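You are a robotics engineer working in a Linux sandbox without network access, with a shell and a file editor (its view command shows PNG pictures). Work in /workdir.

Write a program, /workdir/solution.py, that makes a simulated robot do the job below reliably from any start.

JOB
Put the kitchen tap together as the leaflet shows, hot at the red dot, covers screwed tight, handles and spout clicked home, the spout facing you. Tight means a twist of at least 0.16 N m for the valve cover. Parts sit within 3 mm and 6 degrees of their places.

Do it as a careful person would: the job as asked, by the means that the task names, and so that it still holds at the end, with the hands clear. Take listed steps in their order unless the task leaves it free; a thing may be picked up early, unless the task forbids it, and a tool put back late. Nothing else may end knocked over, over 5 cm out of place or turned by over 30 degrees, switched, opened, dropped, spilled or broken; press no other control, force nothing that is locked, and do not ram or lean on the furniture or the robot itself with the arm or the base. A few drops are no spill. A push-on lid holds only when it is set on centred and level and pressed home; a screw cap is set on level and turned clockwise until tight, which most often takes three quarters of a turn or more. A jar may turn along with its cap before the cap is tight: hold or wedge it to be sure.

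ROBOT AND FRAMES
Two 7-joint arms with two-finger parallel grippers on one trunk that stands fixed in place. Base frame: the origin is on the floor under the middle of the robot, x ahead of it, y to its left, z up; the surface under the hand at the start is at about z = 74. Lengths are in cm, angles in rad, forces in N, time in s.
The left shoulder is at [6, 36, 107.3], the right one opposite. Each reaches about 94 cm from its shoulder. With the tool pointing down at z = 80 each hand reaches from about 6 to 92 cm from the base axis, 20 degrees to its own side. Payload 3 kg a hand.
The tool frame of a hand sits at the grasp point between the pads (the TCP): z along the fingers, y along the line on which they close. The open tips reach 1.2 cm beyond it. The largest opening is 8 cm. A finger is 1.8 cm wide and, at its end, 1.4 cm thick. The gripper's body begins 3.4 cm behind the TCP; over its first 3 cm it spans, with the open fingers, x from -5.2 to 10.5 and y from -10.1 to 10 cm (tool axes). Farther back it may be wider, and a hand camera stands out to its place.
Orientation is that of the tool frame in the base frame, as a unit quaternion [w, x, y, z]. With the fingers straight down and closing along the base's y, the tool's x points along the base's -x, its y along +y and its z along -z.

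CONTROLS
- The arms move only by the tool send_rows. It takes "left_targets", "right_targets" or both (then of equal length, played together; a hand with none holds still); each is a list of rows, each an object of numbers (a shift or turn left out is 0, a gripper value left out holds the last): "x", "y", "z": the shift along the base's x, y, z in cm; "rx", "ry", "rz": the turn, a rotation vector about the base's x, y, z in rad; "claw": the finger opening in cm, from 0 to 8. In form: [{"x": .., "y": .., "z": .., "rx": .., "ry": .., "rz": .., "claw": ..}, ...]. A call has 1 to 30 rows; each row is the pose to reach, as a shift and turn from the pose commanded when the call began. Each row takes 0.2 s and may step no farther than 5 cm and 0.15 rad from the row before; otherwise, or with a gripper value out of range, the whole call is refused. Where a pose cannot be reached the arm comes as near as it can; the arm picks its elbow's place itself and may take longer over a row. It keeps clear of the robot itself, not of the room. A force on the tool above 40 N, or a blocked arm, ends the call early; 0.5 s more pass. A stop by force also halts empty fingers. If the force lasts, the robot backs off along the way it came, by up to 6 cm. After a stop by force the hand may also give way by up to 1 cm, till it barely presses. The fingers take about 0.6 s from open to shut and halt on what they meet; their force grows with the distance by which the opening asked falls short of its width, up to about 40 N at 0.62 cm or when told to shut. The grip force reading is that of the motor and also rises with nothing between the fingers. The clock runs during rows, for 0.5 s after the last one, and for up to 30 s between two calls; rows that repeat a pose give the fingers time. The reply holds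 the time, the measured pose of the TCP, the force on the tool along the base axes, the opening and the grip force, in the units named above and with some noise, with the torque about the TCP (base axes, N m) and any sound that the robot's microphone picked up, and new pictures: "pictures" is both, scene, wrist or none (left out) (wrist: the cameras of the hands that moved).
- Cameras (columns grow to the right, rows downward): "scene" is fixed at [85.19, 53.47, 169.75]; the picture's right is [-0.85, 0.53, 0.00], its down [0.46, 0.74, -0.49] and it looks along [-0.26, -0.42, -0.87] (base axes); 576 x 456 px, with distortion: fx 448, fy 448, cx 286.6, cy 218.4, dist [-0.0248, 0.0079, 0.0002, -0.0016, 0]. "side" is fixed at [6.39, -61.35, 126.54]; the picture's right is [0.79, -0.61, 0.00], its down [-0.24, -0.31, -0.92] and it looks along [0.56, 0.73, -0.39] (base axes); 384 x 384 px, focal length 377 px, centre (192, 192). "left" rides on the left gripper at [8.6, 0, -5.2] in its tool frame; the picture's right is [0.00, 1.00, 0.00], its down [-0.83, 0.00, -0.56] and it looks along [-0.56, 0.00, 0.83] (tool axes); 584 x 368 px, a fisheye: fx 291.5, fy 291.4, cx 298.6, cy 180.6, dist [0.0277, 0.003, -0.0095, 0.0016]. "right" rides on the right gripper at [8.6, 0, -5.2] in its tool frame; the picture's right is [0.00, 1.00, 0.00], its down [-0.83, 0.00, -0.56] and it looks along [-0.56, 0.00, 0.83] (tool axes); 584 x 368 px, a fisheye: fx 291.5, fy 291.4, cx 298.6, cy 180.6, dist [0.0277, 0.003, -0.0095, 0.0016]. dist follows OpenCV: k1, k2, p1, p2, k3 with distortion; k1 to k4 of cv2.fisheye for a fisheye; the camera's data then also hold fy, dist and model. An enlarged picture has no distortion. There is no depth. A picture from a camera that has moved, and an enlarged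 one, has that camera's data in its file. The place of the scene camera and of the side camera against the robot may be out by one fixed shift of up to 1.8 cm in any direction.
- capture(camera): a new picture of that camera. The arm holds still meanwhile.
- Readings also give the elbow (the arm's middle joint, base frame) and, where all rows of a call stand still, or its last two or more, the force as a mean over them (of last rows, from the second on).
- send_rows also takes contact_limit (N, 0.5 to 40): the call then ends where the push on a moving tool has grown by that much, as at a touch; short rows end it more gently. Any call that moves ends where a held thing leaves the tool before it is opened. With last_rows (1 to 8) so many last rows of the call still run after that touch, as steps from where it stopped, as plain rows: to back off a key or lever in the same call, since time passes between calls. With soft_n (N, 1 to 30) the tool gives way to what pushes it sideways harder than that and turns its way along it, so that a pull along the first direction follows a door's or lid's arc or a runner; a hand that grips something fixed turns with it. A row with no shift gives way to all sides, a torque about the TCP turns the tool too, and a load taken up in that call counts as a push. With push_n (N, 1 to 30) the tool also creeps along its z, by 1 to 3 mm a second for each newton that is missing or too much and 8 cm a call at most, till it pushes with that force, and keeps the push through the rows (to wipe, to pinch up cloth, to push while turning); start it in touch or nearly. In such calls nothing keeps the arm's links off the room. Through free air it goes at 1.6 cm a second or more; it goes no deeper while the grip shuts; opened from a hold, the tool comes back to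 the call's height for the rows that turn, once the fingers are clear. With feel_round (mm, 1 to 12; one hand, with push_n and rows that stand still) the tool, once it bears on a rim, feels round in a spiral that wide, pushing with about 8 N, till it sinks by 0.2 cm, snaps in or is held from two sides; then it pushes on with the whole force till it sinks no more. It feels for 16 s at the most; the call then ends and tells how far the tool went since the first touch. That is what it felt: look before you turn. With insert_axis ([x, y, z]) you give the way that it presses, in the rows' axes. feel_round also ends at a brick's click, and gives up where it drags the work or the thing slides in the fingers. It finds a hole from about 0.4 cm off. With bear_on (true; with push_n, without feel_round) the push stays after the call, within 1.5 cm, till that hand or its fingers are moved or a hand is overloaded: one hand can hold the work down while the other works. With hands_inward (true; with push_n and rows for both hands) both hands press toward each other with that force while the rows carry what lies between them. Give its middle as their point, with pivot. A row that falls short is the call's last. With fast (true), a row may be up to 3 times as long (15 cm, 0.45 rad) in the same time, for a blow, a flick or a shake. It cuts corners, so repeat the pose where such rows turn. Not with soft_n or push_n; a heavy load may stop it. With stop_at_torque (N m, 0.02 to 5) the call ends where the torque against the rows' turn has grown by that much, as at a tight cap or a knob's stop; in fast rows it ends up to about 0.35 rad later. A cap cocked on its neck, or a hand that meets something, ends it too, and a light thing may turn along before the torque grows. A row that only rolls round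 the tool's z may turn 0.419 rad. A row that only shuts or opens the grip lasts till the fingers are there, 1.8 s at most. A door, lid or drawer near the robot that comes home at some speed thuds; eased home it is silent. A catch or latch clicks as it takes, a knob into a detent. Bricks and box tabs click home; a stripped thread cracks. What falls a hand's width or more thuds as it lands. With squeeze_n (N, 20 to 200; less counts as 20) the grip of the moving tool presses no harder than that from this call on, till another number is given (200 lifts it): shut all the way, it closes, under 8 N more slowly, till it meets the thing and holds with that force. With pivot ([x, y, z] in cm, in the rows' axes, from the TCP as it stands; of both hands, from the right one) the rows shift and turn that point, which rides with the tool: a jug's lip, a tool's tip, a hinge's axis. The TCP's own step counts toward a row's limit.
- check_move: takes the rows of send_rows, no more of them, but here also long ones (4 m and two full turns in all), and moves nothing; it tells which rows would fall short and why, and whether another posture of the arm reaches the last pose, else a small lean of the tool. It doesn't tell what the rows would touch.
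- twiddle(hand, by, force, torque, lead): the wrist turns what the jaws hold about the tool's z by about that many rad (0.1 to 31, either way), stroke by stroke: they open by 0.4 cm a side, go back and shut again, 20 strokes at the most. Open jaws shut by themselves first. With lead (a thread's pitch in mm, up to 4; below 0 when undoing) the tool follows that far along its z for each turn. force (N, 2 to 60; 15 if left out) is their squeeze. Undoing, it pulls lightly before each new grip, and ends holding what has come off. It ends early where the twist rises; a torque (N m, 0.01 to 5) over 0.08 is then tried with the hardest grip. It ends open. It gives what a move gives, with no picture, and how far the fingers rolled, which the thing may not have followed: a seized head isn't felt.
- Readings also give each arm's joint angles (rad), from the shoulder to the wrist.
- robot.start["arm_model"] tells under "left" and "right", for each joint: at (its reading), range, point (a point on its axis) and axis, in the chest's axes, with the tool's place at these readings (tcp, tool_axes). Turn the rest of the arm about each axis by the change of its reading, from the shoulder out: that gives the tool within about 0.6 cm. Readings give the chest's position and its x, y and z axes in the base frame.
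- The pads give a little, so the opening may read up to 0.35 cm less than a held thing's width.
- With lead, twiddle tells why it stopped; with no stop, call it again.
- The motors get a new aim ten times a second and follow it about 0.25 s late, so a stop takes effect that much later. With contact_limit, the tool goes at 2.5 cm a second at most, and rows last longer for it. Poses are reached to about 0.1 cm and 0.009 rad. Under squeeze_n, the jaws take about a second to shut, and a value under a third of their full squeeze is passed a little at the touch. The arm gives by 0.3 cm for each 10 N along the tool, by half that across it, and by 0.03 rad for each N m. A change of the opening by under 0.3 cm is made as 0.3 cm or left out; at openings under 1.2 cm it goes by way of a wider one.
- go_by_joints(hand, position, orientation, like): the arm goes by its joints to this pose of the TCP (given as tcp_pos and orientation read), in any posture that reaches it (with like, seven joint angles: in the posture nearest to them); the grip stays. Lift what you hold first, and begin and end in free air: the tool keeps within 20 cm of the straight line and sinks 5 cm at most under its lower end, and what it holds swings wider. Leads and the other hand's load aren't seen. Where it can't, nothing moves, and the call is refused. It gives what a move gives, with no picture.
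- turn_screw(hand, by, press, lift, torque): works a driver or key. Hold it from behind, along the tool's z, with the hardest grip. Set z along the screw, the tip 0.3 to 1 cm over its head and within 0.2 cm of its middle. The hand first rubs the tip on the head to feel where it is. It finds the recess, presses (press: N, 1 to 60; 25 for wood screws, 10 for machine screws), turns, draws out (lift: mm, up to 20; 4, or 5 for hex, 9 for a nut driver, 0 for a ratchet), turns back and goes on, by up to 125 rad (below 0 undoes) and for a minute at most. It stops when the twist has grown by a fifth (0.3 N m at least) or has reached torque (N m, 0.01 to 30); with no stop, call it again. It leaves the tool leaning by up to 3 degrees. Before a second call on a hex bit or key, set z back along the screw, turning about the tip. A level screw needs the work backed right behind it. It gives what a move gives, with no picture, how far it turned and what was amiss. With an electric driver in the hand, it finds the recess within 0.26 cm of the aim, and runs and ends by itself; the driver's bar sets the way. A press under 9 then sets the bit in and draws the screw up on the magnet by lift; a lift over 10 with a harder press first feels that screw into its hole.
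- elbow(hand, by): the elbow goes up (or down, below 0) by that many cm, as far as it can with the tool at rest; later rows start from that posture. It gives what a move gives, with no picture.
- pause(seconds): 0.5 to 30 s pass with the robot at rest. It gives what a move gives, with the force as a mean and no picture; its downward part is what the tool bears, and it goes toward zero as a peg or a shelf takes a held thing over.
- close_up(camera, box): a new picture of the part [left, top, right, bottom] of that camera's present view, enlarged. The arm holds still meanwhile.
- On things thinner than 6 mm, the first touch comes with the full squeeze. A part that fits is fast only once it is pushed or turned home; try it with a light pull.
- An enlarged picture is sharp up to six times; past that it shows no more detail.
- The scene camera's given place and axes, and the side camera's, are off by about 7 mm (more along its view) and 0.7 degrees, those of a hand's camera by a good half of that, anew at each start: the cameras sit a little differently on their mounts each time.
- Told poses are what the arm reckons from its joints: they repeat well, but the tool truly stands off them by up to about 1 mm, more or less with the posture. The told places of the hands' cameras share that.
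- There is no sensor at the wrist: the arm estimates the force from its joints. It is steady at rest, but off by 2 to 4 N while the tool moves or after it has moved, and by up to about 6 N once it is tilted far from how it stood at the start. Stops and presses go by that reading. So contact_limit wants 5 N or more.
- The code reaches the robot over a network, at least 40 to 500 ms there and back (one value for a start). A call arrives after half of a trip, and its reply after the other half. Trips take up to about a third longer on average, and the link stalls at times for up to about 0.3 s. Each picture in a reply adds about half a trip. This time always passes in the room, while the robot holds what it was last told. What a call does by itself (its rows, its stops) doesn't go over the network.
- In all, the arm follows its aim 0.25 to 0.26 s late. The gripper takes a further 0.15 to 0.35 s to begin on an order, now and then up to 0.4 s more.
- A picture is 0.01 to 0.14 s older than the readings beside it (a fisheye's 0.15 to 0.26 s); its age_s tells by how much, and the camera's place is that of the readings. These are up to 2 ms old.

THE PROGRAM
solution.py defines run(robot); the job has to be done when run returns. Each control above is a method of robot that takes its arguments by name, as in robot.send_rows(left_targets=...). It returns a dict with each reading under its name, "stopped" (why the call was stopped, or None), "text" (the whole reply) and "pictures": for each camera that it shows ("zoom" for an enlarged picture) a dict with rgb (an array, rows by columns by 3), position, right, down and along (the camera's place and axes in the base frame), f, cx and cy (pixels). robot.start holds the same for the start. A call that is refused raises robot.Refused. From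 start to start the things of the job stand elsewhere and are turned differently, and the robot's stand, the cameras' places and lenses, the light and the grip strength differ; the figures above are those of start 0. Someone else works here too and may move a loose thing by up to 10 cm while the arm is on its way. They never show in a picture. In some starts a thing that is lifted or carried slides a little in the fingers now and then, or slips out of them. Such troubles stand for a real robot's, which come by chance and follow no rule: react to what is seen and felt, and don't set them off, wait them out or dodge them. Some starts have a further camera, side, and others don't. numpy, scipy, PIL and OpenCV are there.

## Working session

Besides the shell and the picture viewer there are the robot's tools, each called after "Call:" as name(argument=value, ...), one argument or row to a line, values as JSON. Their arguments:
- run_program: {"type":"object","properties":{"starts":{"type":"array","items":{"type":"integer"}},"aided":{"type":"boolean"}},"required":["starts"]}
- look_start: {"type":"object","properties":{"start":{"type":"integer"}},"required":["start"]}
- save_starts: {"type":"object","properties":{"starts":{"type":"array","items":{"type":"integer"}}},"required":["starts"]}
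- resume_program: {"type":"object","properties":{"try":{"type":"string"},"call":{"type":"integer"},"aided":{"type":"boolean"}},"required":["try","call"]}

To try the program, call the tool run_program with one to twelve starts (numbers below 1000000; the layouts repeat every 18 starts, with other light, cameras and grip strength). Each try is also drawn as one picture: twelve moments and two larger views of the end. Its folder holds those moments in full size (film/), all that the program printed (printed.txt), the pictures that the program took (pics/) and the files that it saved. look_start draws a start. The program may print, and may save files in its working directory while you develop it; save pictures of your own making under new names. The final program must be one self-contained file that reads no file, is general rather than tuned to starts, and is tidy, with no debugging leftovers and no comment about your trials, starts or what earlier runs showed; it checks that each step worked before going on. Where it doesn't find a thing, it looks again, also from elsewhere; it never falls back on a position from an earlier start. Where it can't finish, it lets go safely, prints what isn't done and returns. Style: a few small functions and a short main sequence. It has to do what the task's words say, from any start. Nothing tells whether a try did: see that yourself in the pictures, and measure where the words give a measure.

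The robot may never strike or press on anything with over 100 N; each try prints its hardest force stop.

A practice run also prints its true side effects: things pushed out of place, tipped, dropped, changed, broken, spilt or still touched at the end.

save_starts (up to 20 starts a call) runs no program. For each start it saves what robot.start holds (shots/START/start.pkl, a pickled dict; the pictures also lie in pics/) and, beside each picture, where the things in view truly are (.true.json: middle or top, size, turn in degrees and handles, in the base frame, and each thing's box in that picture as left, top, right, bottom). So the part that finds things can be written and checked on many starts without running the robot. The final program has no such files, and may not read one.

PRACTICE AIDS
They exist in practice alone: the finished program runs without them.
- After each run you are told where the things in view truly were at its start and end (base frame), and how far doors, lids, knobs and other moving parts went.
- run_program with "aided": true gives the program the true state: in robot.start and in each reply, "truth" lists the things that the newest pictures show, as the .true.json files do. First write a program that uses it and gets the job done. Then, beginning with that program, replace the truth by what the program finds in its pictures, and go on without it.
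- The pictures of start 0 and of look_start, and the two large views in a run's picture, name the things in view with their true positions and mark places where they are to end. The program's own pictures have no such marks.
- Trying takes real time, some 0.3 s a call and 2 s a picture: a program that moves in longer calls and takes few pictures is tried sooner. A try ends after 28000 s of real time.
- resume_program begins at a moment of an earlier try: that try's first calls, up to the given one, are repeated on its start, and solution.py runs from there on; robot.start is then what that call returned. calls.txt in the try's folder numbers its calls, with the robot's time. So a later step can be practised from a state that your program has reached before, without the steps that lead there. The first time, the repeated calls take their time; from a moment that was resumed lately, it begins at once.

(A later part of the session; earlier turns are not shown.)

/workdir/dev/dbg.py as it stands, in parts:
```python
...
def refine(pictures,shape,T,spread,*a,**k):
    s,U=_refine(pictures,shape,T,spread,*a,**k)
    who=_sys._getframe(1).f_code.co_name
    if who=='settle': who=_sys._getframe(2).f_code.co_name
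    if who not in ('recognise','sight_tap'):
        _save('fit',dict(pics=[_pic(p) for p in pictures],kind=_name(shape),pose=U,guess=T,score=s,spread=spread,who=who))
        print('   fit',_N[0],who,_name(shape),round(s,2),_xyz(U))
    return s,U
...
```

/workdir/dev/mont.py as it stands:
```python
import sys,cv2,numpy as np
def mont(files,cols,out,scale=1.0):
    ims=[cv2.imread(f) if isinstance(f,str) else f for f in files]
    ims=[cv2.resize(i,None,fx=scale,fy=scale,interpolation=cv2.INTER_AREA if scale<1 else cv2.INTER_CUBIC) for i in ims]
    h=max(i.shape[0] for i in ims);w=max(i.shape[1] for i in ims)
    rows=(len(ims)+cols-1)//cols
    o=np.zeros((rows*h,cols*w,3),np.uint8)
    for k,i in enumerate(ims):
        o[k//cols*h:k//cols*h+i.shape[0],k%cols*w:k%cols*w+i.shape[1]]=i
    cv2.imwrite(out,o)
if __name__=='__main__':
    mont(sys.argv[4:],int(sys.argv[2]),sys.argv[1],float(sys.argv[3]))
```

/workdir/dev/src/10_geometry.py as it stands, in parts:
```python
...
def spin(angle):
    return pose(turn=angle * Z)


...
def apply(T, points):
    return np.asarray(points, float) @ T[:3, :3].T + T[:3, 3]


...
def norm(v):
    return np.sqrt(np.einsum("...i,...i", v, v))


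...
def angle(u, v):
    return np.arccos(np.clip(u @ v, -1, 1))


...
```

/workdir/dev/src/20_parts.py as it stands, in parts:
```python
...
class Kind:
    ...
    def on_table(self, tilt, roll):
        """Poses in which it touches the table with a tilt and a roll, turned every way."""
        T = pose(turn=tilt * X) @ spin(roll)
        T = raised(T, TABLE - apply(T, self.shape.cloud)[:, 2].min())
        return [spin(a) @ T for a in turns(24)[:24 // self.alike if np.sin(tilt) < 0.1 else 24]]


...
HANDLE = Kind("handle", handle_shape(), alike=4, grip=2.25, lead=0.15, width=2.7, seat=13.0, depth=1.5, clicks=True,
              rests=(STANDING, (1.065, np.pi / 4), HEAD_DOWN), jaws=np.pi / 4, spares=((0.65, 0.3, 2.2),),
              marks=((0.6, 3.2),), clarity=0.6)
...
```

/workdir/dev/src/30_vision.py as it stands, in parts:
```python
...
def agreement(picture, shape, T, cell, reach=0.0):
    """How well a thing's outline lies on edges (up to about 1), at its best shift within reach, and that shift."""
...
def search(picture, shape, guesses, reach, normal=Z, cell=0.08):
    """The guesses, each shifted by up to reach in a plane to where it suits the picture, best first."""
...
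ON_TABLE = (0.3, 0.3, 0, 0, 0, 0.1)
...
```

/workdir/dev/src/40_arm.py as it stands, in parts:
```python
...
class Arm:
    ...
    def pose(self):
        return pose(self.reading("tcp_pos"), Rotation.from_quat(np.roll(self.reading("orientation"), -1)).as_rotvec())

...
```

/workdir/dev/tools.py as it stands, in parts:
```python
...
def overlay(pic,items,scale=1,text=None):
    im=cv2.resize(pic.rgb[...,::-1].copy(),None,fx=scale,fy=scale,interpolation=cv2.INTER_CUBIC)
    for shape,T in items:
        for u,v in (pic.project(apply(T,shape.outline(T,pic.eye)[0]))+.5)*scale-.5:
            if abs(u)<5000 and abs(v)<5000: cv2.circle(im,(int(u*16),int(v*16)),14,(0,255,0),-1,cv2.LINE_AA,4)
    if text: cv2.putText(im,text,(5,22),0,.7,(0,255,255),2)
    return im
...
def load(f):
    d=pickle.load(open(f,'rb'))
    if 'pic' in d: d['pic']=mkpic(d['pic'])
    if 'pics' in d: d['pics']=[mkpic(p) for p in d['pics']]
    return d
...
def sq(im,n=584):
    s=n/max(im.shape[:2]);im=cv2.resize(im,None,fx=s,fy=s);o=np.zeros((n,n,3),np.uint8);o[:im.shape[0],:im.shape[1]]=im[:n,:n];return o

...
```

View /workdir/start0/pics/000_scene.png

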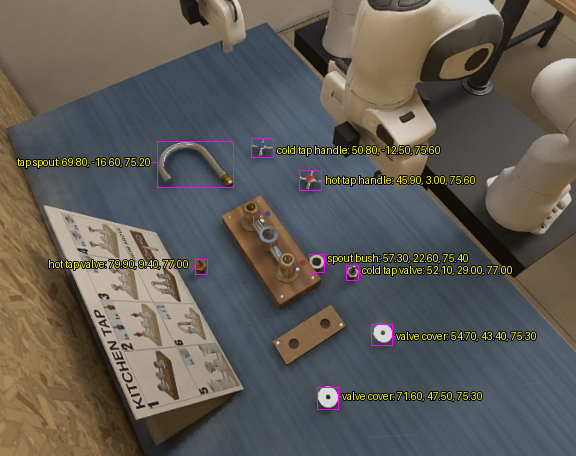

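Call:
run_program(
  starts=[32,27,28,29,30,33,34,36,37,38,39,40],
)

```text
start 32: the program ran to its end; ended at 666 s after 282 calls; force stops 0; side effects: none; picture: runs/023_start32/film.png
truly, at the start (base frame, cm): hot tap valve middle [71.1, -2.7, 77.0], turned 150.0 degrees; cold tap valve middle [76.6, 8.2, 77.0], turned 118.0 degrees; spout bush middle [50.1, -3.2, 75.4], turned 33.0 degrees; valve cover middle [78.3, 20.9, 75.3], turned 137.0 degrees; hot tap handle middle [48.6, -18.4, 75.6], turned 114.0 degrees; valve cover middle [68.4, 25.7, 75.3], turned 69.0 degrees; cold tap handle middle [42.8, -30.5, 75.6], turned 19.0 degrees; tap spout middle [72.5, -35.3, 75.2], turned -150.0 degrees
truly, at the end (base frame, cm): cold tap valve middle [64.5, -13.4, 85.5], turned 90.0 degrees; spout bush middle [64.5, -6.0, 83.2], turned 0.0 degrees; valve cover middle [64.5, -13.5, 85.1], turned 56.0 degrees; hot tap handle middle [64.5, 1.5, 88.6], turned 90.0 degrees; valve cover middle [64.5, 1.5, 85.1], turned 39.0 degrees; cold tap handle middle [64.5, -13.4, 88.6], turned 1.0 degrees; tap spout middle [58.5, -6.0, 91.9], turned -89.0 degrees
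The tap is together.

start 27: the program ran to its end; ended at 838 s after 288 calls; force stops 0; side effects: none; picture: runs/023_start27/film.png
truly, at the start (base frame, cm): hot tap valve middle [63.5, -9.5, 77.0], turned 67.0 degrees; cold tap valve middle [64.1, 8.8, 77.0], turned -17.0 degrees; spout bush middle [68.4, 21.6, 75.4], turned -141.0 degrees; valve cover middle [83.8, 22.8, 75.3], turned -159.0 degrees; hot tap handle middle [47.0, -8.3, 75.6], turned -137.0 degrees; valve cover middle [78.6, 31.9, 75.3], turned -179.0 degrees; cold tap handle middle [55.3, -27.3, 75.6], turned -136.0 degrees; tap spout middle [82.4, -38.2, 75.2], turned -154.0 degrees
truly, at the end (base frame, cm): hot tap valve middle [74.5, 1.5, 85.5], turned 31.0 degrees; cold tap valve middle [74.4, -13.5, 85.5], turned -30.0 degrees; spout bush middle [74.5, -6.0, 83.3], turned -134.0 degrees; valve cover middle [74.5, -13.5, 85.1], turned -168.0 degrees; hot tap handle middle [74.5, 1.5, 88.6], turned -92.0 degrees; valve cover middle [74.5, 1.5, 85.1], turned 150.0 degrees; cold tap handle middle [74.4, -13.5, 88.6], turned -179.0 degrees; tap spout middle [68.5, -6.0, 91.9], turned -90.0 degrees
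The tap is together.

start 28: the program ran to its end; ended at 933 s after 416 calls; force stops 0; side effects: none; picture: runs/023_start28/film.png
truly, at the start (base frame, cm): hot tap valve middle [63.7, 47.8, 77.0], turned 149.0 degrees; cold tap valve middle [47.3, 23.3, 77.0], turned -106.0 degrees; spout bush middle [83.9, 32.4, 75.4], turned 14.0 degrees; valve cover middle [67.5, 39.7, 75.3], turned 172.0 degrees; hot tap handle middle [49.0, -22.7, 75.6], turned -156.0 degrees; valve cover middle [47.6, 36.4, 75.3], turned -94.0 degrees; cold tap handle middle [57.8, -21.8, 75.6], turned 88.0 degrees; tap spout middle [70.7, -16.7, 75.2], turned -121.0 degrees
truly, at the end (base frame, cm): hot tap valve middle [64.5, 16.5, 85.5], turned 63.0 degrees; cold tap valve middle [64.5, 1.5, 85.5], turned -150.0 degrees; spout bush middle [64.5, 9.1, 83.2], turned 180.0 degrees; valve cover middle [64.5, 16.5, 85.1], turned 151.0 degrees; hot tap handle middle [64.5, 16.5, 88.6], turned -90.0 degrees; valve cover middle [64.5, 1.5, 85.1], turned -118.0 degrees; cold tap handle middle [64.5, 1.5, 88.6], turned 90.0 degrees; tap spout middle [58.5, 9.1, 91.9], turned -91.0 degrees
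Trying again: the cover slipped out of the fingers.
Trying again: the cover slipped out of the fingers.
Trying again: the bush is not where it was.
Trying again: no way is found to bring the bush to its place.
Trying again: no way is found to bring the bush to its place.
Trying again: no way is found to bring the bush to its place.
Trying again: the bush slipped out of the fingers.
The tap is together.

start 29: the program ran to its end; ended at 788 s after 314 calls; force stops 0; side effects: none; picture: runs/023_start29/film.png
truly, at the start (base frame, cm): hot tap valve middle [63.8, 29.1, 77.0], turned 56.0 degrees; cold tap valve middle [53.5, 7.3, 77.0], turned -71.0 degrees; spout bush middle [86.3, 24.4, 75.4], turned -80.0 degrees; valve cover middle [82.7, 45.9, 75.3], turned -98.0 degrees; hot tap handle middle [58.1, -3.6, 75.6], turned -24.0 degrees; valve cover middle [74.9, 39.2, 75.3], turned -154.0 degrees; cold tap handle middle [66.1, -14.3, 75.6], turned 36.0 degrees; tap spout middle [82.2, -16.2, 75.2], turned -124.0 degrees
truly, at the end (base frame, cm): hot tap valve middle [74.5, 16.5, 85.5], turned -149.0 degrees; cold tap valve middle [74.5, 1.5, 85.5], turned -30.0 degrees; spout bush middle [74.6, 9.0, 83.2], turned -59.0 degrees; valve cover middle [74.5, 16.5, 85.1], turned -151.0 degrees; hot tap handle middle [74.5, 16.5, 88.6], turned 0.0 degrees; valve cover middle [74.5, 1.5, 85.1], turned 171.0 degrees; cold tap handle middle [74.5, 1.5, 88.6], turned 0.0 degrees; tap spout middle [68.5, 9.0, 91.9], turned -90.0 degrees
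Trying again: the valve slipped out of the fingers.
The tap is together.

start 30: the program ran to its end; ended at 726 s after 278 calls; force stops 0; side effects: none; picture: runs/023_start30/film.png
truly, at the start (base frame, cm): hot tap valve middle [61.6, 27.5, 77.0], turned 63.0 degrees; cold tap valve middle [68.7, 28.6, 77.0], turned 86.0 degrees; spout bush middle [58.1, -8.2, 75.4], turned 156.0 degrees; valve cover middle [86.4, 34.2, 75.3], turned 38.0 degrees; hot tap handle middle [58.8, -16.3, 75.6], turned -65.0 degrees; valve cover middle [74.6, 37.7, 75.3], turned -62.0 degrees; cold tap handle middle [46.6, -23.1, 75.6], turned 23.0 degrees; tap spout middle [74.2, -32.4, 75.2], turned -122.0 degrees
truly, at the end (base frame, cm): hot tap valve middle [69.4, 6.5, 85.5], turned -31.0 degrees; cold tap valve middle [69.5, -8.5, 85.5], turned 90.0 degrees; spout bush middle [69.6, -0.9, 83.2], turned 161.0 degrees; valve cover middle [69.5, -8.5, 85.1], turned -13.0 degrees; hot tap handle middle [69.4, 6.5, 88.6], turned -1.0 degrees; valve cover middle [69.5, 6.5, 85.1], turned -89.0 degrees; cold tap handle middle [69.5, -8.5, 88.6], turned 0.0 degrees; tap spout middle [63.5, -1.0, 91.9], turned -90.0 degrees
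The tap is together.

start 33: the program ran to its end; ended at 773 s after 277 calls; force stops 0; side effects: none; picture: runs/023_start33/film.png
truly, at the start (base frame, cm): hot tap valve middle [57.0, 17.1, 77.0], turned -63.0 degrees; cold tap valve middle [77.2, 17.6, 77.0], turned -52.0 degrees; spout bush middle [78.5, 37.4, 75.4], turned 133.0 degrees; valve cover middle [64.7, 49.1, 75.3], turned 175.0 degrees; hot tap handle middle [39.5, 0.8, 75.6], turned 61.0 degrees; valve cover middle [54.3, 34.7, 75.3], turned -174.0 degrees; cold tap handle middle [50.9, -22.0, 75.6], turned -84.0 degrees; tap spout middle [74.3, -22.8, 75.2], turned -119.0 degrees
truly, at the end (base frame, cm): hot tap valve middle [64.6, 16.5, 85.5], turned -151.0 degrees; cold tap valve middle [64.5, 1.5, 85.5], turned -90.0 degrees; spout bush middle [64.5, 9.0, 83.3], turned 117.0 degrees; valve cover middle [64.5, 16.5, 85.1], turned 146.0 degrees; hot tap handle middle [64.6, 16.5, 88.6], turned 91.0 degrees; valve cover middle [64.5, 1.5, 85.1], turned 163.0 degrees; cold tap handle middle [64.5, 1.5, 88.6], turned -91.0 degrees; tap spout middle [58.5, 9.1, 91.9], turned -90.0 degrees
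The tap is together.

start 34: the program ran to its end; ended at 851 s after 337 calls; force stops 0; side effects: none; picture: runs/023_start34/film.png
truly, at the start (base frame, cm): hot tap valve middle [83.6, -0.1, 77.0], turned -109.0 degrees; cold tap valve middle [51.5, 8.4, 77.0], turned -123.0 degrees; spout bush middle [52.1, -10.3, 75.4], turned -150.0 degrees; valve cover middle [84.2, 27.2, 75.3], turned 35.0 degrees; hot tap handle middle [52.9, -19.5, 75.6], turned -35.0 degrees; valve cover middle [57.7, 9.3, 75.3], turned 162.0 degrees; cold tap handle middle [69.0, -39.5, 75.6], turned -152.0 degrees; tap spout middle [83.3, -30.3, 75.2], turned -118.0 degrees
truly, at the end (base frame, cm): hot tap valve middle [69.6, 6.5, 85.5], turned -29.0 degrees; cold tap valve middle [69.5, -8.5, 85.5], turned -90.0 degrees; spout bush middle [52.1, -10.3, 75.4], turned -150.0 degrees; valve cover middle [69.5, 6.5, 85.1], turned -11.0 degrees; hot tap handle middle [69.6, 6.5, 88.6], turned 1.0 degrees; valve cover middle [69.5, -8.5, 85.1], turned 131.0 degrees; cold tap handle middle [67.6, -39.2, 75.9], turned -171.0 degrees; tap spout middle [83.3, -30.3, 75.2], turned -118.0 degrees
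Trying again: the handle slipped out of the fingers.
Stopped: the handle is nowhere to be seen. Not done: cold handle, middle bush, middle spout

start 36: the program ran to its end; ended at 871 s after 370 calls; force stops 0; side effects: none; picture: runs/023_start36/film.png
truly, at the start (base frame, cm): hot tap valve middle [79.9, 9.4, 77.0], turned 50.0 degrees; cold tap valve middle [52.1, 29.0, 77.0], turned -117.0 degrees; spout bush middle [57.3, 22.6, 75.4], turned -11.0 degrees; valve cover middle [71.6, 47.5, 75.3], turned -61.0 degrees; hot tap handle middle [45.9, 3.0, 75.6], turned 135.0 degrees; valve cover middle [54.7, 43.4, 75.3], turned -149.0 degrees; cold tap handle middle [50.8, -12.5, 75.6], turned -40.0 degrees; tap spout middle [69.8, -16.6, 75.2], turned -122.0 degrees
truly, at the end (base frame, cm): hot tap valve middle [64.5, 21.5, 85.5], turned 29.0 degrees; cold tap valve middle [64.5, 6.6, 85.5], turned -151.0 degrees; spout bush middle [64.6, 13.9, 83.2], turned -59.0 degrees; valve cover middle [64.5, 21.5, 85.1], turned -78.0 degrees; hot tap handle middle [64.5, 21.5, 88.6], turned 180.0 degrees; valve cover middle [64.5, 6.5, 85.1], turned 178.0 degrees; cold tap handle middle [64.5, 6.6, 88.6], turned -1.0 degrees; tap spout middle [58.5, 13.9, 91.9], turned -89.0 degrees
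Trying again: the cover slipped out of the fingers.
Trying again: the bush slipped out of the fingers.
The tap is together.

start 37: the program ran to its end; ended at 838 s after 302 calls; force stops 0; side effects: none; picture: runs/023_start37/film.png
truly, at the start (base frame, cm): hot tap valve middle [73.8, 22.3, 77.0], turned -110.0 degrees; cold tap valve middle [51.4, 28.0, 77.0], turned -1.0 degrees; spout bush middle [81.5, 7.4, 75.4], turned 56.0 degrees; valve cover middle [84.8, 21.4, 75.3], turned -34.0 degrees; hot tap handle middle [54.6, -28.9, 75.6], turned 47.0 degrees; valve cover middle [69.1, 27.9, 75.3], turned -12.0 degrees; cold tap handle middle [53.0, -41.9, 75.6], turned 65.0 degrees; tap spout middle [75.2, -31.8, 75.2], turned -126.0 degrees
truly, at the end (base frame, cm): hot tap valve middle [69.5, 1.5, 85.5], turned -150.0 degrees; cold tap valve middle [69.6, -13.5, 85.5], turned 29.0 degrees; spout bush middle [69.5, -5.9, 83.3], turned -30.0 degrees; valve cover middle [69.5, -13.5, 85.1], turned -79.0 degrees; hot tap handle middle [69.5, 1.5, 88.6], turned 1.0 degrees; valve cover middle [69.5, 1.5, 85.1], turned -37.0 degrees; cold tap handle middle [69.6, -13.5, 88.6], turned 90.0 degrees; tap spout middle [63.5, -6.1, 91.9], turned -89.0 degrees
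The tap is together.

start 38: the program ran to its end; ended at 734 s after 304 calls; force stops 0; side effects: none; picture: runs/023_start38/film.png
truly, at the start (base frame, cm): hot tap valve middle [64.7, 27.8, 77.0], turned 25.0 degrees; cold tap valve middle [78.5, 32.6, 77.0], turned 9.0 degrees; spout bush middle [53.2, -3.2, 75.4], turned -38.0 degrees; valve cover middle [70.9, 29.8, 75.3], turned -96.0 degrees; hot tap handle middle [51.0, -13.8, 75.6], turned 95.0 degrees; valve cover middle [57.6, 38.2, 75.3], turned 79.0 degrees; cold tap handle middle [46.8, -24.9, 75.6], turned 66.0 degrees; tap spout middle [72.8, -31.3, 75.2], turned -125.0 degrees
truly, at the end (base frame, cm): hot tap valve middle [64.5, 6.4, 85.5], turned -29.0 degrees; cold tap valve middle [64.5, -8.5, 85.5], turned -30.0 degrees; spout bush middle [64.6, -1.0, 83.3], turned -37.0 degrees; valve cover middle [64.5, -8.5, 85.1], turned -119.0 degrees; hot tap handle middle [64.5, 6.4, 88.6], turned 91.0 degrees; valve cover middle [64.5, 6.5, 85.1], turned 38.0 degrees; cold tap handle middle [64.5, -8.5, 88.6], turned 90.0 degrees; tap spout middle [58.5, -1.1, 91.9], turned -89.0 degrees
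The tap is together.

start 39: the program ran to its end; ended at 843 s after 295 calls; force stops 0; side effects: none; picture: runs/023_start39/film.png
truly, at the start (base frame, cm): hot tap valve middle [54.2, 22.9, 77.0], turned -173.0 degrees; cold tap valve middle [85.6, 39.6, 77.0], turned -60.0 degrees; spout bush middle [76.8, 1.2, 75.4], turned 126.0 degrees; valve cover middle [66.8, 37.0, 75.3], turned 18.0 degrees; hot tap handle middle [58.1, -15.2, 75.6], turned 84.0 degrees; valve cover middle [52.7, 32.0, 75.3], turned -119.0 degrees; cold tap handle middle [41.5, -7.8, 75.6], turned -30.0 degrees; tap spout middle [77.1, -25.2, 75.2], turned -118.0 degrees
truly, at the end (base frame, cm): hot tap valve middle [64.5, 11.5, 85.5], turned 150.0 degrees; cold tap valve middle [64.4, -3.5, 85.5], turned -96.0 degrees; spout bush middle [64.6, 4.0, 83.3], turned -146.0 degrees; valve cover middle [64.5, 11.5, 85.1], turned -5.0 degrees; hot tap handle middle [64.5, 11.5, 88.6], turned 90.0 degrees; valve cover middle [64.5, -3.5, 85.1], turned -136.0 degrees; cold tap handle middle [64.4, -3.5, 88.6], turned -90.0 degrees; tap spout middle [58.5, 4.0, 91.9], turned -90.0 degrees
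Trying again: the handle is not where it was.
The tap is together.

start 40: the program ran to its end; ended at 809 s after 321 calls; force stops 0; side effects: none; picture: runs/023_start40/film.png
truly, at the start (base frame, cm): hot tap valve middle [86.1, -15.3, 77.0], turned 139.0 degrees; cold tap valve middle [84.6, -4.3, 77.0], turned 180.0 degrees; spout bush middle [55.5, -6.2, 75.4], turned -160.0 degrees; valve cover middle [81.1, 25.4, 75.3], turned 35.0 degrees; hot tap handle middle [56.1, -19.7, 75.6], turned -100.0 degrees; valve cover middle [71.6, 23.6, 75.3], turned 119.0 degrees; cold tap handle middle [51.0, -38.0, 75.6], turned 77.0 degrees; tap spout middle [84.3, -33.0, 75.2], turned -126.0 degrees
truly, at the end (base frame, cm): hot tap valve middle [74.5, 1.5, 85.5], turned 150.0 degrees; cold tap valve middle [74.6, -13.5, 85.5], turned 90.0 degrees; spout bush middle [74.6, -5.9, 83.3], turned 172.0 degrees; valve cover middle [74.5, 1.5, 85.1], turned 10.0 degrees; hot tap handle middle [74.5, 1.5, 88.6], turned -90.0 degrees; valve cover middle [74.5, -13.5, 85.1], turned 119.0 degrees; cold tap handle middle [74.6, -13.5, 88.6], turned 89.0 degrees; tap spout middle [68.5, -6.0, 91.9], turned -90.0 degrees
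The tap is together.
```

```bash
cd /workdir/dev; tail -60 ../runs/023_start34/log.txt | cut -c1-200
```

```text
   fit 44 check_place cover 0.89 [ 57.61   9.33  74.     0.   -12.51]
   fit 45 check_load cover 1.01 [ 69.39  -8.55  92.91   0.17 -46.8 ]
   fit 46 check_load cover 1.0 [ 69.38  -8.54  92.91   0.24 -45.56]
  LOAD True 3.76 [ 0.02  0.07 -0.11] [ 0.   -0.    0.02] true-fit None
   fit 47 socket_shift VALVE_HEAD 0.87 [69.45 -8.43 82.47  0.   59.51]
  shift [0.04 0.05 0.  ]
  push 8 left 0.62 off [-0.04 -0.07] F [-2.2, -1.9, 1.7] True
   fit 48 <genexpr> cover 0.91 [ 69.41  -8.47  84.35   0.   -42.34]
   fit 49 <genexpr> cover 0.92 [ 69.41  -8.47  84.35   0.   -42.2 ]
   fit 50 <genexpr> cover 0.91 [ 69.41  -8.47  84.35   0.   -42.47]
  seen cover False (0.55, 3)
  touch screw_tight right [69.4 -8.5 86.2  0.  -0.   0.   1.2]
  # 185 twiddle 540.8 fingers rolled: 18.256 STOP the twist at the wrist rose to the torque asked for
   fit 51 <genexpr> cover 0.75 [ 69.41  -8.46  83.91   0.   -42.5 ]
   fit 52 <genexpr> cover 0.75 [ 69.41  -8.46  83.91   0.   -42.66]
   fit 53 <genexpr> cover 0.74 [ 69.41  -8.46  83.91   0.   -42.91]
  seen cover True (0.11, 3)
PLAN #191 handle hot [ 52.5 -19.3  74.    0. ] ('left', 2.7, array([ 52.5, -19.3,  76.4,  -0. ,  -0. ,  -1.4]), array([69.5,  6.5, 89.4, -0. , -0. , -0.8]), 0) cpu 0.6
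   fit 55 check_place handle 0.73 [ 52.95 -19.53  74.     0.    54.67]
   fit 56 check_place handle 0.68 [ 52.96 -19.54  74.     0.    54.9 ]
   fit 57 check_load handle 0.56 [69.52  6.53 96.09  0.19 88.78]
   fit 58 check_load handle 0.55 [69.53  6.53 96.1   0.38 88.81]
   load True 2.7 [ 0.01  0.01 -0.03] [-0.    0.    0.01] true-fit None
   fit 59 socket_shift STEM 1.0 [69.58  6.46 82.47  0.   -1.4 ]
  shift [ 0.04 -0.07  0.  ]
  push 8 left 0.16 off [-0.    0.04] F [1.2, -1.1, 1.2] True
  # 208 send_ro 592.6 heard: snap
  push 30 left 0.04 off [-0.02  0.01] F [0.3, -0.8, 4.1] True
   fit 60 <genexpr> handle 0.67 [69.52  6.54 87.04  0.   89.66]
   fit 61 <genexpr> handle 0.7 [69.52  6.51 87.07  0.   90.06]
   fit 62 <genexpr> handle 0.67 [69.52  6.53 87.03  0.   89.48]
  seen handle True (0.07, 1)
PLAN #214 handle cold [ 68.7 -39.6  74.    0. ] ('right', 2.7, array([ 68.7, -39.6,  76.4,   0. ,  -0. ,   1.3]), array([69.4, -8.5, 89.4,  0. , -0. ,  0.8]), 0) cpu 0.3
   fit 64 check_place handle 0.68 [ 68.88 -39.47  74.     0.    27.95]
   fit 65 check_place handle 0.64 [ 68.95 -39.46  74.     0.    27.79]
  # 223 send_ro 620.3 STOP the held thing left the tool; the commanded pose is now the 
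Trying again: the handle slipped out of the fingers.
   recognise 66 0.43 handle cold [ 66.9  -38.98  74.     0.     6.11] cpu 1.3
   recognise 67 0.37 handle cold [ 66.75 -38.91  74.     0.    80.32] cpu 1.4
   recognise 68 0.28 cover  [ 67.19 -38.98  75.87  90.    78.32] cpu 1.3
SURVEY 1
   recognise 69 0.34 handle cold [ 66.98 -38.86  74.     0.     3.4 ] cpu 1.7
  loose [('bush', '', 51.8, -10.2), ('spout', '', 83.7, -30.2)]
SURVEY 2
   recognise 71 0.4 handle cold [ 68.91 -39.38  74.94  61.02 -68.84] cpu 1.4
   recognise 72 0.49 handle cold [ 66.93 -38.96  74.     0.     6.27] cpu 1.3
  loose [('bush', '', 51.8, -10.2), ('spout', '', 83.7, -30.2)]
SURVEY 3
   recognise 74 0.36 handle cold [ 66.61 -39.1   74.     0.    85.6 ] cpu 1.9
   recognise 75 0.35 handle cold [ 68.65 -40.38  74.94  61.02 -97.12] cpu 1.4
  loose [('bush', '', 51.8, -10.2), ('spout', '', 83.7, -30.2)]
SURVEY 4
   recognise 77 0.41 handle  [ 67.03 -38.86  77.2  180.    86.91] cpu 1.2
  loose [('bush', '', 51.8, -10.2), ('spout', '', 83.7, -30.2)]
SURVEY 5
   recognise 79 0.35 handle cold [ 68.91 -39.71  74.94  61.02 -70.42] cpu 1.5
   recognise 80 0.44 handle  [ 67.12 -39.1   77.2  180.     5.37] cpu 1.4
  loose [('bush', '', 51.8, -10.2), ('spout', '', 83.7, -30.2)]
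Stopped: the handle is nowhere to be seen. Not done: cold handle, middle bush, middle spout
cpu 58
```

```bash
cd /workdir/dev; grep -n "" ../runs/023_start28/log.txt | sed -n '/bush is not where/,$p' | cut -c1-200 | head -70;  grep -n "bush" ../runs/023_start28/log.txt | head -12 | cut -c1-200
```

```text
131:Trying again: the bush is not where it was.
132:   recognise 85 1.18 bush  [91.76 34.89 74.    0.   -7.34] cpu 1.3
133:PLAN #269 bush  [91.8 34.9 74.   0. ] None cpu 3.2
134:NUDGE None
135:PLAN #269 bush  [91.8 34.9 74.   0. ] None cpu 0.0
136:Trying again: no way is found to bring the bush to its place.
137:   recognise 88 1.19 bush  [91.76 34.9  74.    0.   -6.88] cpu 1.2
138:PLAN #278 bush  [91.8 34.9 74.   0. ] None cpu 3.4
139:NUDGE None
140:PLAN #278 bush  [91.8 34.9 74.   0. ] None cpu 0.0
141:Trying again: no way is found to bring the bush to its place.
142:   recognise 91 1.4 bush  [91.73 34.98 74.    0.   -1.33] cpu 1.8
143:PLAN #285 bush  [91.7 35.  74.   0. ] None cpu 3.4
144:NUDGE None
145:PLAN #285 bush  [91.7 35.  74.   0. ] None cpu 0.0
146:Trying again: no way is found to bring the bush to its place.
147:   recognise 94 1.23 bush  [ 91.73  34.93  74.     0.   -10.23] cpu 1.5
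148:PLAN #295 bush  [91.7 34.9 74.   0. ] ('left', 3.3, array([91.4, 35.2, 77. , -0.4, -0.5, -0.7]), array([41.9,  0.3, 77. , -0.6, -0.2, -1.3]), 0) cpu 0.5
149:   fit 96 check_place bush 1.25 [ 91.75  34.99  74.     0.   -19.45]
150:   fit 97 check_place bush 1.2 [91.85 34.94 74.    0.   -5.58]
151:   fit 98 check_load bush 1.0 [ 40.91   3.98  81.76   0.18 -44.69]
152:   fit 99 check_load bush 1.0 [ 40.9    4.01  81.83   2.86 -44.57]
153:  LOAD True 3.26 [ 0.08 -0.06 -0.1 ] [-0. -0.  0.] true-fit None
154:  # 308 send_ro 706.0 STOP the held thing left the tool; the commanded pose is now the 
155:Trying again: the bush slipped out of the fingers.
156:   recognise 100 1.31 bush  [ 48.86   5.47  76.9  180.    -2.3 ] cpu 1.2
157:PLAN #319 bush  [ 48.9   5.5  76.9 180. ] ('right', 2.7, array([48.9,  5.3, 76.4,  0.5, -0. ,  1.5]), array([41.8,  0.9, 76.6, -0.9, -0.2,  1.8]), 95) cpu 4.2
158:   fit 102 check_place bush 1.23 [ 48.93   5.49  76.9  180.     3.01]
159:   fit 103 check_place bush 1.18 [ 48.93   5.57  76.9  180.   -11.44]
160:   fit 104 check_load bush 0.98 [40.06  7.02 82.37 95.47 14.38]
161:   fit 105 check_load bush 0.98 [40.04  7.05 82.39 98.27 14.61]
162:  LOAD True 2.62 [-0.24  0.02  0.07] [ 0.   -0.    0.02] true-fit None
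163:  push 6 left -0.23 off [-0.01  0.02] F [-0.6, 0.3, 0.7] False
164:   recognise 106 1.19 bush  [41.37  2.17 75.33 80.21 16.85] cpu 1.4
165:PLAN #339 bush  [41.4  2.2 75.3 80.2] ('left', 3.3, array([42.2, -0.6, 76.2,  0.8,  0.3, -1.3]), array([41.9,  0.3, 77. , -0.5, -0.1, -1.3]), 0) cpu 1.3
166:   fit 108 check_place bush 1.18 [41.33  2.13 75.33 80.21 16.92]
167:   fit 109 check_place bush 1.18 [41.31  2.12 75.33 80.21 16.93]
168:   fit 110 check_load bush 0.88 [41.09  3.44 82.11  0.32 14.6 ]
169:   fit 111 check_load bush 0.91 [41.09  3.44 82.11  0.51 14.82]
170:   load True 3.3 [ 0.03 -0.02 -0.07] [-0.    0.    0.01] true-fit None
171:  push 6 left 0.06 off [ 0.02 -0.03] F [0.0, -0.3, 0.3] True
172:   recognise 112 1.41 bush  [41.99 -0.2  74.    0.   -4.58] cpu 1.4
173:PLAN #358 bush  [42.  -0.2 74.   0. ] ('left', 3.3, array([42. , -0.2, 77.1, -0. ,  0. , -1.7]), array([64.4,  9. , 84.9, -0. , -0. , -0.8]), 0) cpu 2.9
174:   fit 114 check_place bush 1.27 [41.97 -0.17 74.    0.    4.57]
175:   fit 115 check_place bush 1.24 [41.96 -0.18 74.    0.   -2.31]
176:   fit 116 check_load bush 0.96 [64.35  9.11 90.87  0.2  44.77]
177:   fit 117 check_load bush 0.96 [64.35  9.11 90.87  0.26 44.83]
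178:  LOAD True 3.23 [ 0.13 -0.06 -0.09] [-0. -0.  0.] true-fit None
179:   fit 118 socket_shift SOCKET 1.21 [64.47  8.99 74.    0.   -0.04]
180:  shift [ 0.02 -0.03  0.  ]
181:  push 8 left 1.74 off [ 0.03 -0.03] F [-1.1, -1.7, 0.7] True
182:  # 374 send_ro 842.7 the left tool went since the first touch: [0.07, -0.02, -0.49] STOP it sank and bears again, or is held from two sides; the comm
183:   fit 119 <genexpr> FLANGE 1.13 [64.47  9.05 83.19  0.   41.64]
184:   fit 120 <genexpr> FLANGE 1.1 [64.47  9.05 83.18  0.   41.9 ]
185:   fit 121 <genexpr> FLANGE 1.1 [64.47  9.05 83.18  0.   42.  ]
186:  seen bush False (1.39, -3)
187:  touch press_home left [64.4  9.  85.9 -0.  -0.   0.  -0.9]
188:  push 7 left 1.24 off [-0.01  0.04] F [-1.2, -0.8, 1.7] True
189:  push 30 left 0.0 off [0.06 0.08] F [-1.6, 1.3, 2.7] True
190:   fit 122 <genexpr> FLANGE 1.27 [64.47  9.04 81.93  0.   41.3 ]
191:   fit 123 <genexpr> FLANGE 1.27 [64.47  9.04 81.93  0.   41.27]
192:   fit 124 <genexpr> FLANGE 1.26 [64.47  9.04 81.93  0.   41.47]
193:  seen bush True (0.13, -4)
194:PLAN #389 spout  [63.9 -6.3 75.2 90. ] ('right', 2.2, array([ 64.6, -18.7,  75.6,   0.7,   0. ,  -1.5]), array([64.4,  8.6, 94.2,  0.9, -0. ,  1.6]), 0) cpu 0.1
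195:   fit 126 check_place spout 0.49 [  63.53   -7.23   75.25   90.   -174.13]
196:   fit 127 check_place spout 0.52 [  63.6    -7.19   75.25   90.   -174.35]
197:   fit 128 sight_spout spout 0.59 [64.61  8.8  87.64  1.77  0.92]
198:   fit 129 sight_spout spout 0.6 [64.61  8.8  87.64  1.77  0.91]
199:   fit 130 sight_spout spout 0.6 [64.61  8.8  87.64  1.79  0.93]
200:   fit 131 sight_spout spout 0.6 [64.61  8.8  87.64  1.79  0.92]
14:   recognise 8 1.4 bush  [83.86 32.41 74.    0.   -2.2 ] cpu 1.8
17:  loose [('cover', '', 47.6, 36.4), ('cover', '', 67.5, 39.7), ('valve', 'hot', 63.7, 47.9), ('valve', 'cold', 47.2, 23.4), ('spout', '', 70.4, -16.0), ('bush', '', 83.9, 32.4), ('handle', 'cold', 
127:PLAN #253 bush  [83.9 32.4 74.   0. ] ('left', 3.3, array([83.8, 32.4, 77.1, -0. , -0.1, -0.6]), array([64.4,  9.1, 84.9, -0.1, -0.1, -0.8]), 0) cpu 0.9
129:   fit 83 check_place bush 1.22 [ 83.86  32.47  74.     0.   -11.4 ]
130:   fit 84 check_place bush 0.06 [ 84.13  32.68  74.     0.   -11.37]
131:Trying again: the bush is not where it was.
132:   recognise 85 1.18 bush  [91.76 34.89 74.    0.   -7.34] cpu 1.3
133:PLAN #269 bush  [91.8 34.9 74.   0. ] None cpu 3.2
135:PLAN #269 bush  [91.8 34.9 74.   0. ] None cpu 0.0
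136:Trying again: no way is found to bring the bush to its place.
137:   recognise 88 1.19 bush  [91.76 34.9  74.    0.   -6.88] cpu 1.2
138:PLAN #278 bush  [91.8 34.9 74.   0. ] None cpu 3.4
```

```bash
cd /workdir/dev; cat v.py | head -30; python3 v.py '023_start34' 3 1 66 67 69 72 77 80; cat t9.py
```

```text
from tools import *
import os
run=glob.glob(f'/workdir/runs/{sys.argv[1]}')[0];cols=int(sys.argv[2]);scale=float(sys.argv[3]);ims=[]
for n in sys.argv[4:]:
    for f in sorted(glob.glob(f'{run}/{int(n):03d}_*.pkl' if n.isdigit() else f'{run}/*_{n}.pkl')):
        d=load(f)
        for p in d.get('pics') or [d['pic']]:
            ims.append(sq(overlay(p,[(SH[d['kind']],d['pose'])] if d.get('kind') else [],text=f"{os.path.basename(f)[:-4]} {d.get('kind')} {d.get('score',0):.2f}")))
mont(ims,cols,'/workdir/dev/a.png',scale)
from tools import *
def top(b,extra=(),n=900,c=(66,0),w=60):
    im=np.full((n,n,3),255,np.uint8)
    def px(p): return np.c_[n/2-(p[:,1]-c[1])*n/w,n/2-(p[:,0]-c[0])*n/w].astype(int)
    P=b.obstacles();P=P[np.argsort(P[:,2])]
    for (u,v),z in zip(px(P),P[:,2]):
        col=cv2.applyColorMap(np.uint8([[np.clip((z-74)*18,0,255)]]),cv2.COLORMAP_JET)[0,0];cv2.circle(im,(int(u),int(v)),3,tuple(map(int,col)),-1)
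    return im
if __name__=='__main__':
    ims=[]
    for f in sys.argv[1:]:
        d=pickle.load(open(sorted(glob.glob(f'/workdir/runs/{f}'))[0],'rb'));b=bench_of(d)
        print({k:v[:3,3].round(1) for k,v in d['fixed'].items()})
        ims.append(top(b,c=d['part'][1][:2,3]))
    mont(ims,3,'/workdir/dev/a.png',.6)
```

View /workdir/dev/a.png

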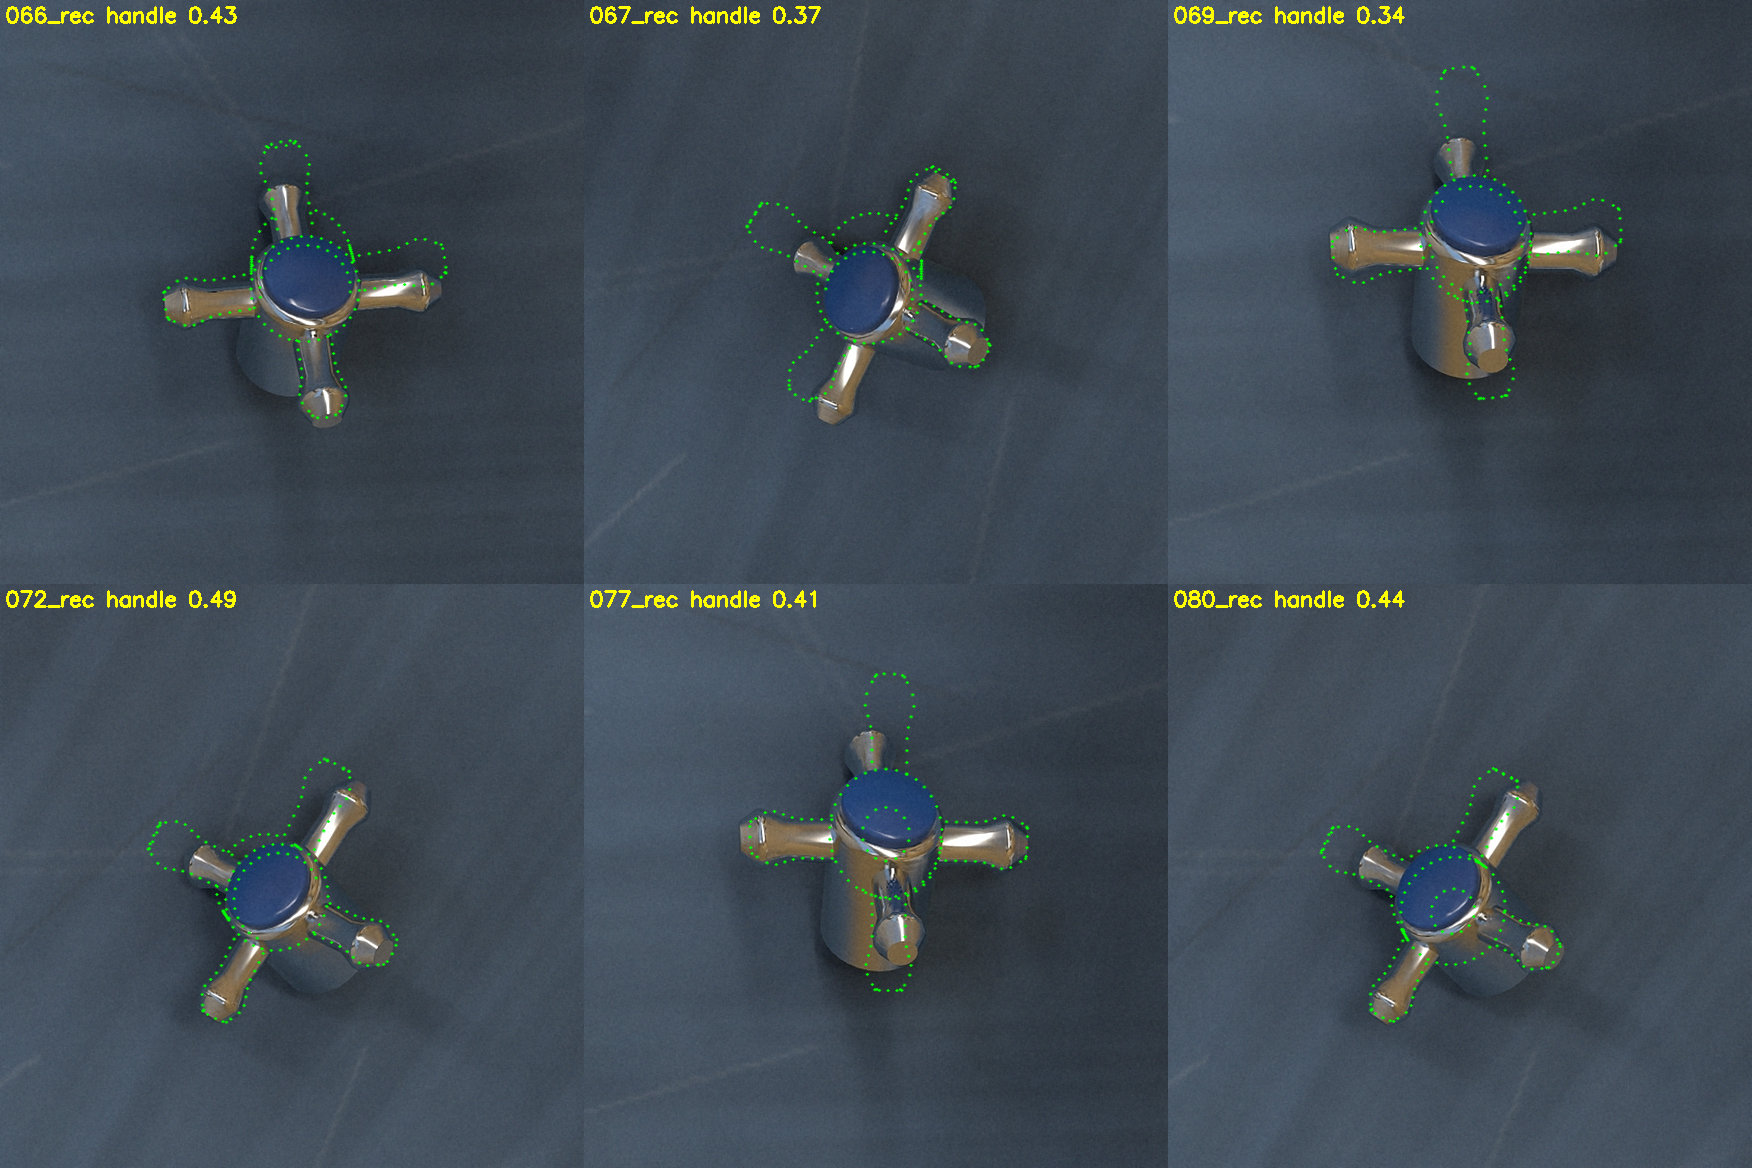

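```bash
cd /workdir/dev; cat > t15.py <<'E'
from tools import *
ds=[load(f) for f in sorted(glob.glob('/workdir/runs/023_start34/0[6-8]*_rec.pkl'))]
ds=[d for d in ds if norm(d['pose'][:2,3]-(67.5,-39))<4]
pics=[d['pic'] for d in ds]
best=[]
for tilt in (.7,.8,.9):
  for T in HANDLE.on_table(tilt,0):
    T=pose(np.r_[np.array([67.6,-39.2])-apply(T,HANDLE.shape.middle)[:2],0])@T
    best.append((sum(agreement(p,HANDLE.shape,T,.15,.3)[0] for p in pics),T))
T=max(best,key=lambda b:b[0])[1]
s,T=refine(pics,HANDLE.shape,T,(.3,.3,.3,.1,.1,.1),reaches=(.4,.3,.2,.1,.06,.04))
up=T[2,:3];print(s,apply(T,HANDLE.shape.middle),angle(up,Z),np.degrees(np.arctan2(up[0],up[1])),apply(T,HANDLE.shape.cloud)[:,2].min())
# contact tilt as a function of the roll
c=HANDLE.shape.cloud
for roll in np.radians([0,11,22.5,34,45]):
    ts=np.linspace(.5,1.3,161);h=[(lambda T:apply(T,[0,0,1.9])[2]-apply(T,c)[:,2].min())(pose(turn=t*X)@spin(roll)) for t in ts]
    print(np.degrees(roll),ts[np.argmin(h)],min(h))
E
python3 t15.py; python3 t9.py '023_start28/086_noplan.pkl'; ls ../runs/023_start28/*plan.pkl | tail -12
```

```text
0.3481268404241536 [ 67.589 -39.083  76.096] 0.9269903048109096 12.610592008244737 74.0425164915393
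0.0 0.8049999999999999 2.06200650621038
11.0 0.835 2.080624510766512
22.5 0.885 2.0537462835306286
34.0 0.95 1.9733768167635164
45.0 1.06 1.8557507146470695
{'TAP': array([64.4,  9. , 74. ]), 'RACK': array([67.4, 30. , 74. ]), 'LEAFLET': array([83.2,  6.2, 74. ])}
../runs/023_start28/081_plan.pkl
../runs/023_start28/086_noplan.pkl
../runs/023_start28/087_noplan.pkl
../runs/023_start28/089_noplan.pkl
../runs/023_start28/090_noplan.pkl
../runs/023_start28/092_noplan.pkl
../runs/023_start28/093_noplan.pkl
../runs/023_start28/095_plan.pkl
../runs/023_start28/101_plan.pkl
../runs/023_start28/107_plan.pkl
../runs/023_start28/113_plan.pkl
../runs/023_start28/125_plan.pkl
```

View /workdir/dev/a.png

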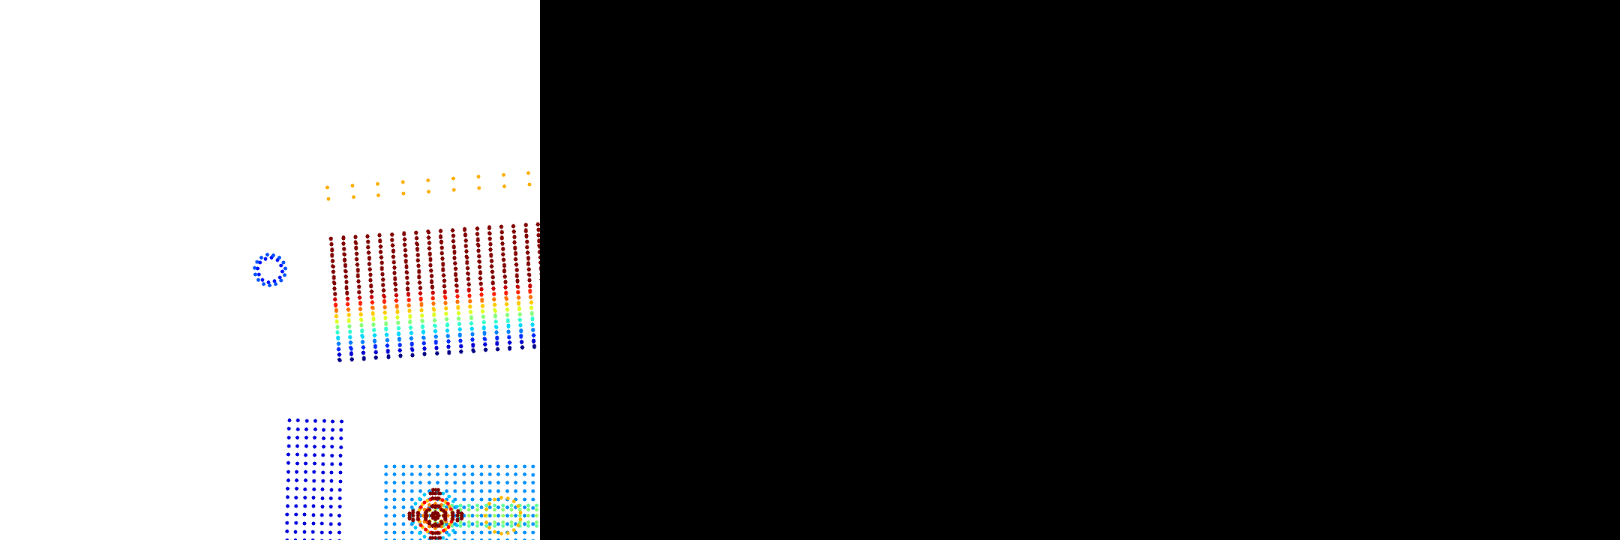

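```bash
cd /workdir/dev; cat > t15.py <<'E'
from tools import *
ds=[load(f) for f in sorted(glob.glob('/workdir/runs/023_start34/0[6-8]*_rec.pkl'))]
ds=[d for d in ds if norm(d['pose'][:2,3]-(67.5,-39))<4]
ims=[]
for d in ds:
  p=d['pic'];G=[]
  for tilt in (.8,):
    for T in HANDLE.on_table(tilt,0):
      G.append(pose(np.r_[np.array([67.6,-39.2])-apply(T,HANDLE.shape.middle)[:2],0])@T)
  T=search(p,HANDLE.shape,G,1,cell=.12)[0]
  s0,T=refine([p],HANDLE.shape,T,ON_TABLE,reaches=(.3,.16,.08,.04,.03))
  s,T=refine([p],HANDLE.shape,T,(.3,.3,0,.1,.1,.1),reaches=(.3,.2,.1,.06,.04))
  up=T[2,:3];print(round(s0,2),round(s,2),apply(T,HANDLE.shape.middle),round(angle(up,Z),2),np.degrees(np.arctan2(up[0],up[1])).round(),apply(T,HANDLE.shape.cloud)[:,2].min().round(2))
  ims.append(sq(overlay(p,[(HANDLE.shape,T)])))
mont(ims[:6],3,'a.png',.7)
E
python3 t15.py
```

```text
0.34 0.45 [ 67.755 -39.057  75.856] 0.89 9.0 73.84
0.3 0.55 [ 67.592 -39.128  75.856] 0.84 15.0 73.97
0.34 0.28 [ 67.734 -38.755  75.856] 0.89 -1.0 73.83
0.3 0.33 [ 67.643 -38.78   75.856] 0.84 6.0 73.95
0.33 0.38 [ 67.452 -38.94   75.856] 0.89 1.0 73.81
0.36 0.46 [ 67.784 -39.015  75.856] 0.88 9.0 73.86
0.38 0.61 [ 67.434 -39.24   75.856] 0.84 14.0 73.97
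0.18 0.42 [ 67.417 -39.127  75.856] 0.83 12.0 73.97
0.3 0.31 [ 67.664 -38.783  75.856] 0.85 7.0 73.93
0.3 0.39 [ 67.451 -38.963  75.856] 0.89 1.0 73.83
0.35 0.49 [ 67.755 -39.062  75.856] 0.86 10.0 73.92
```

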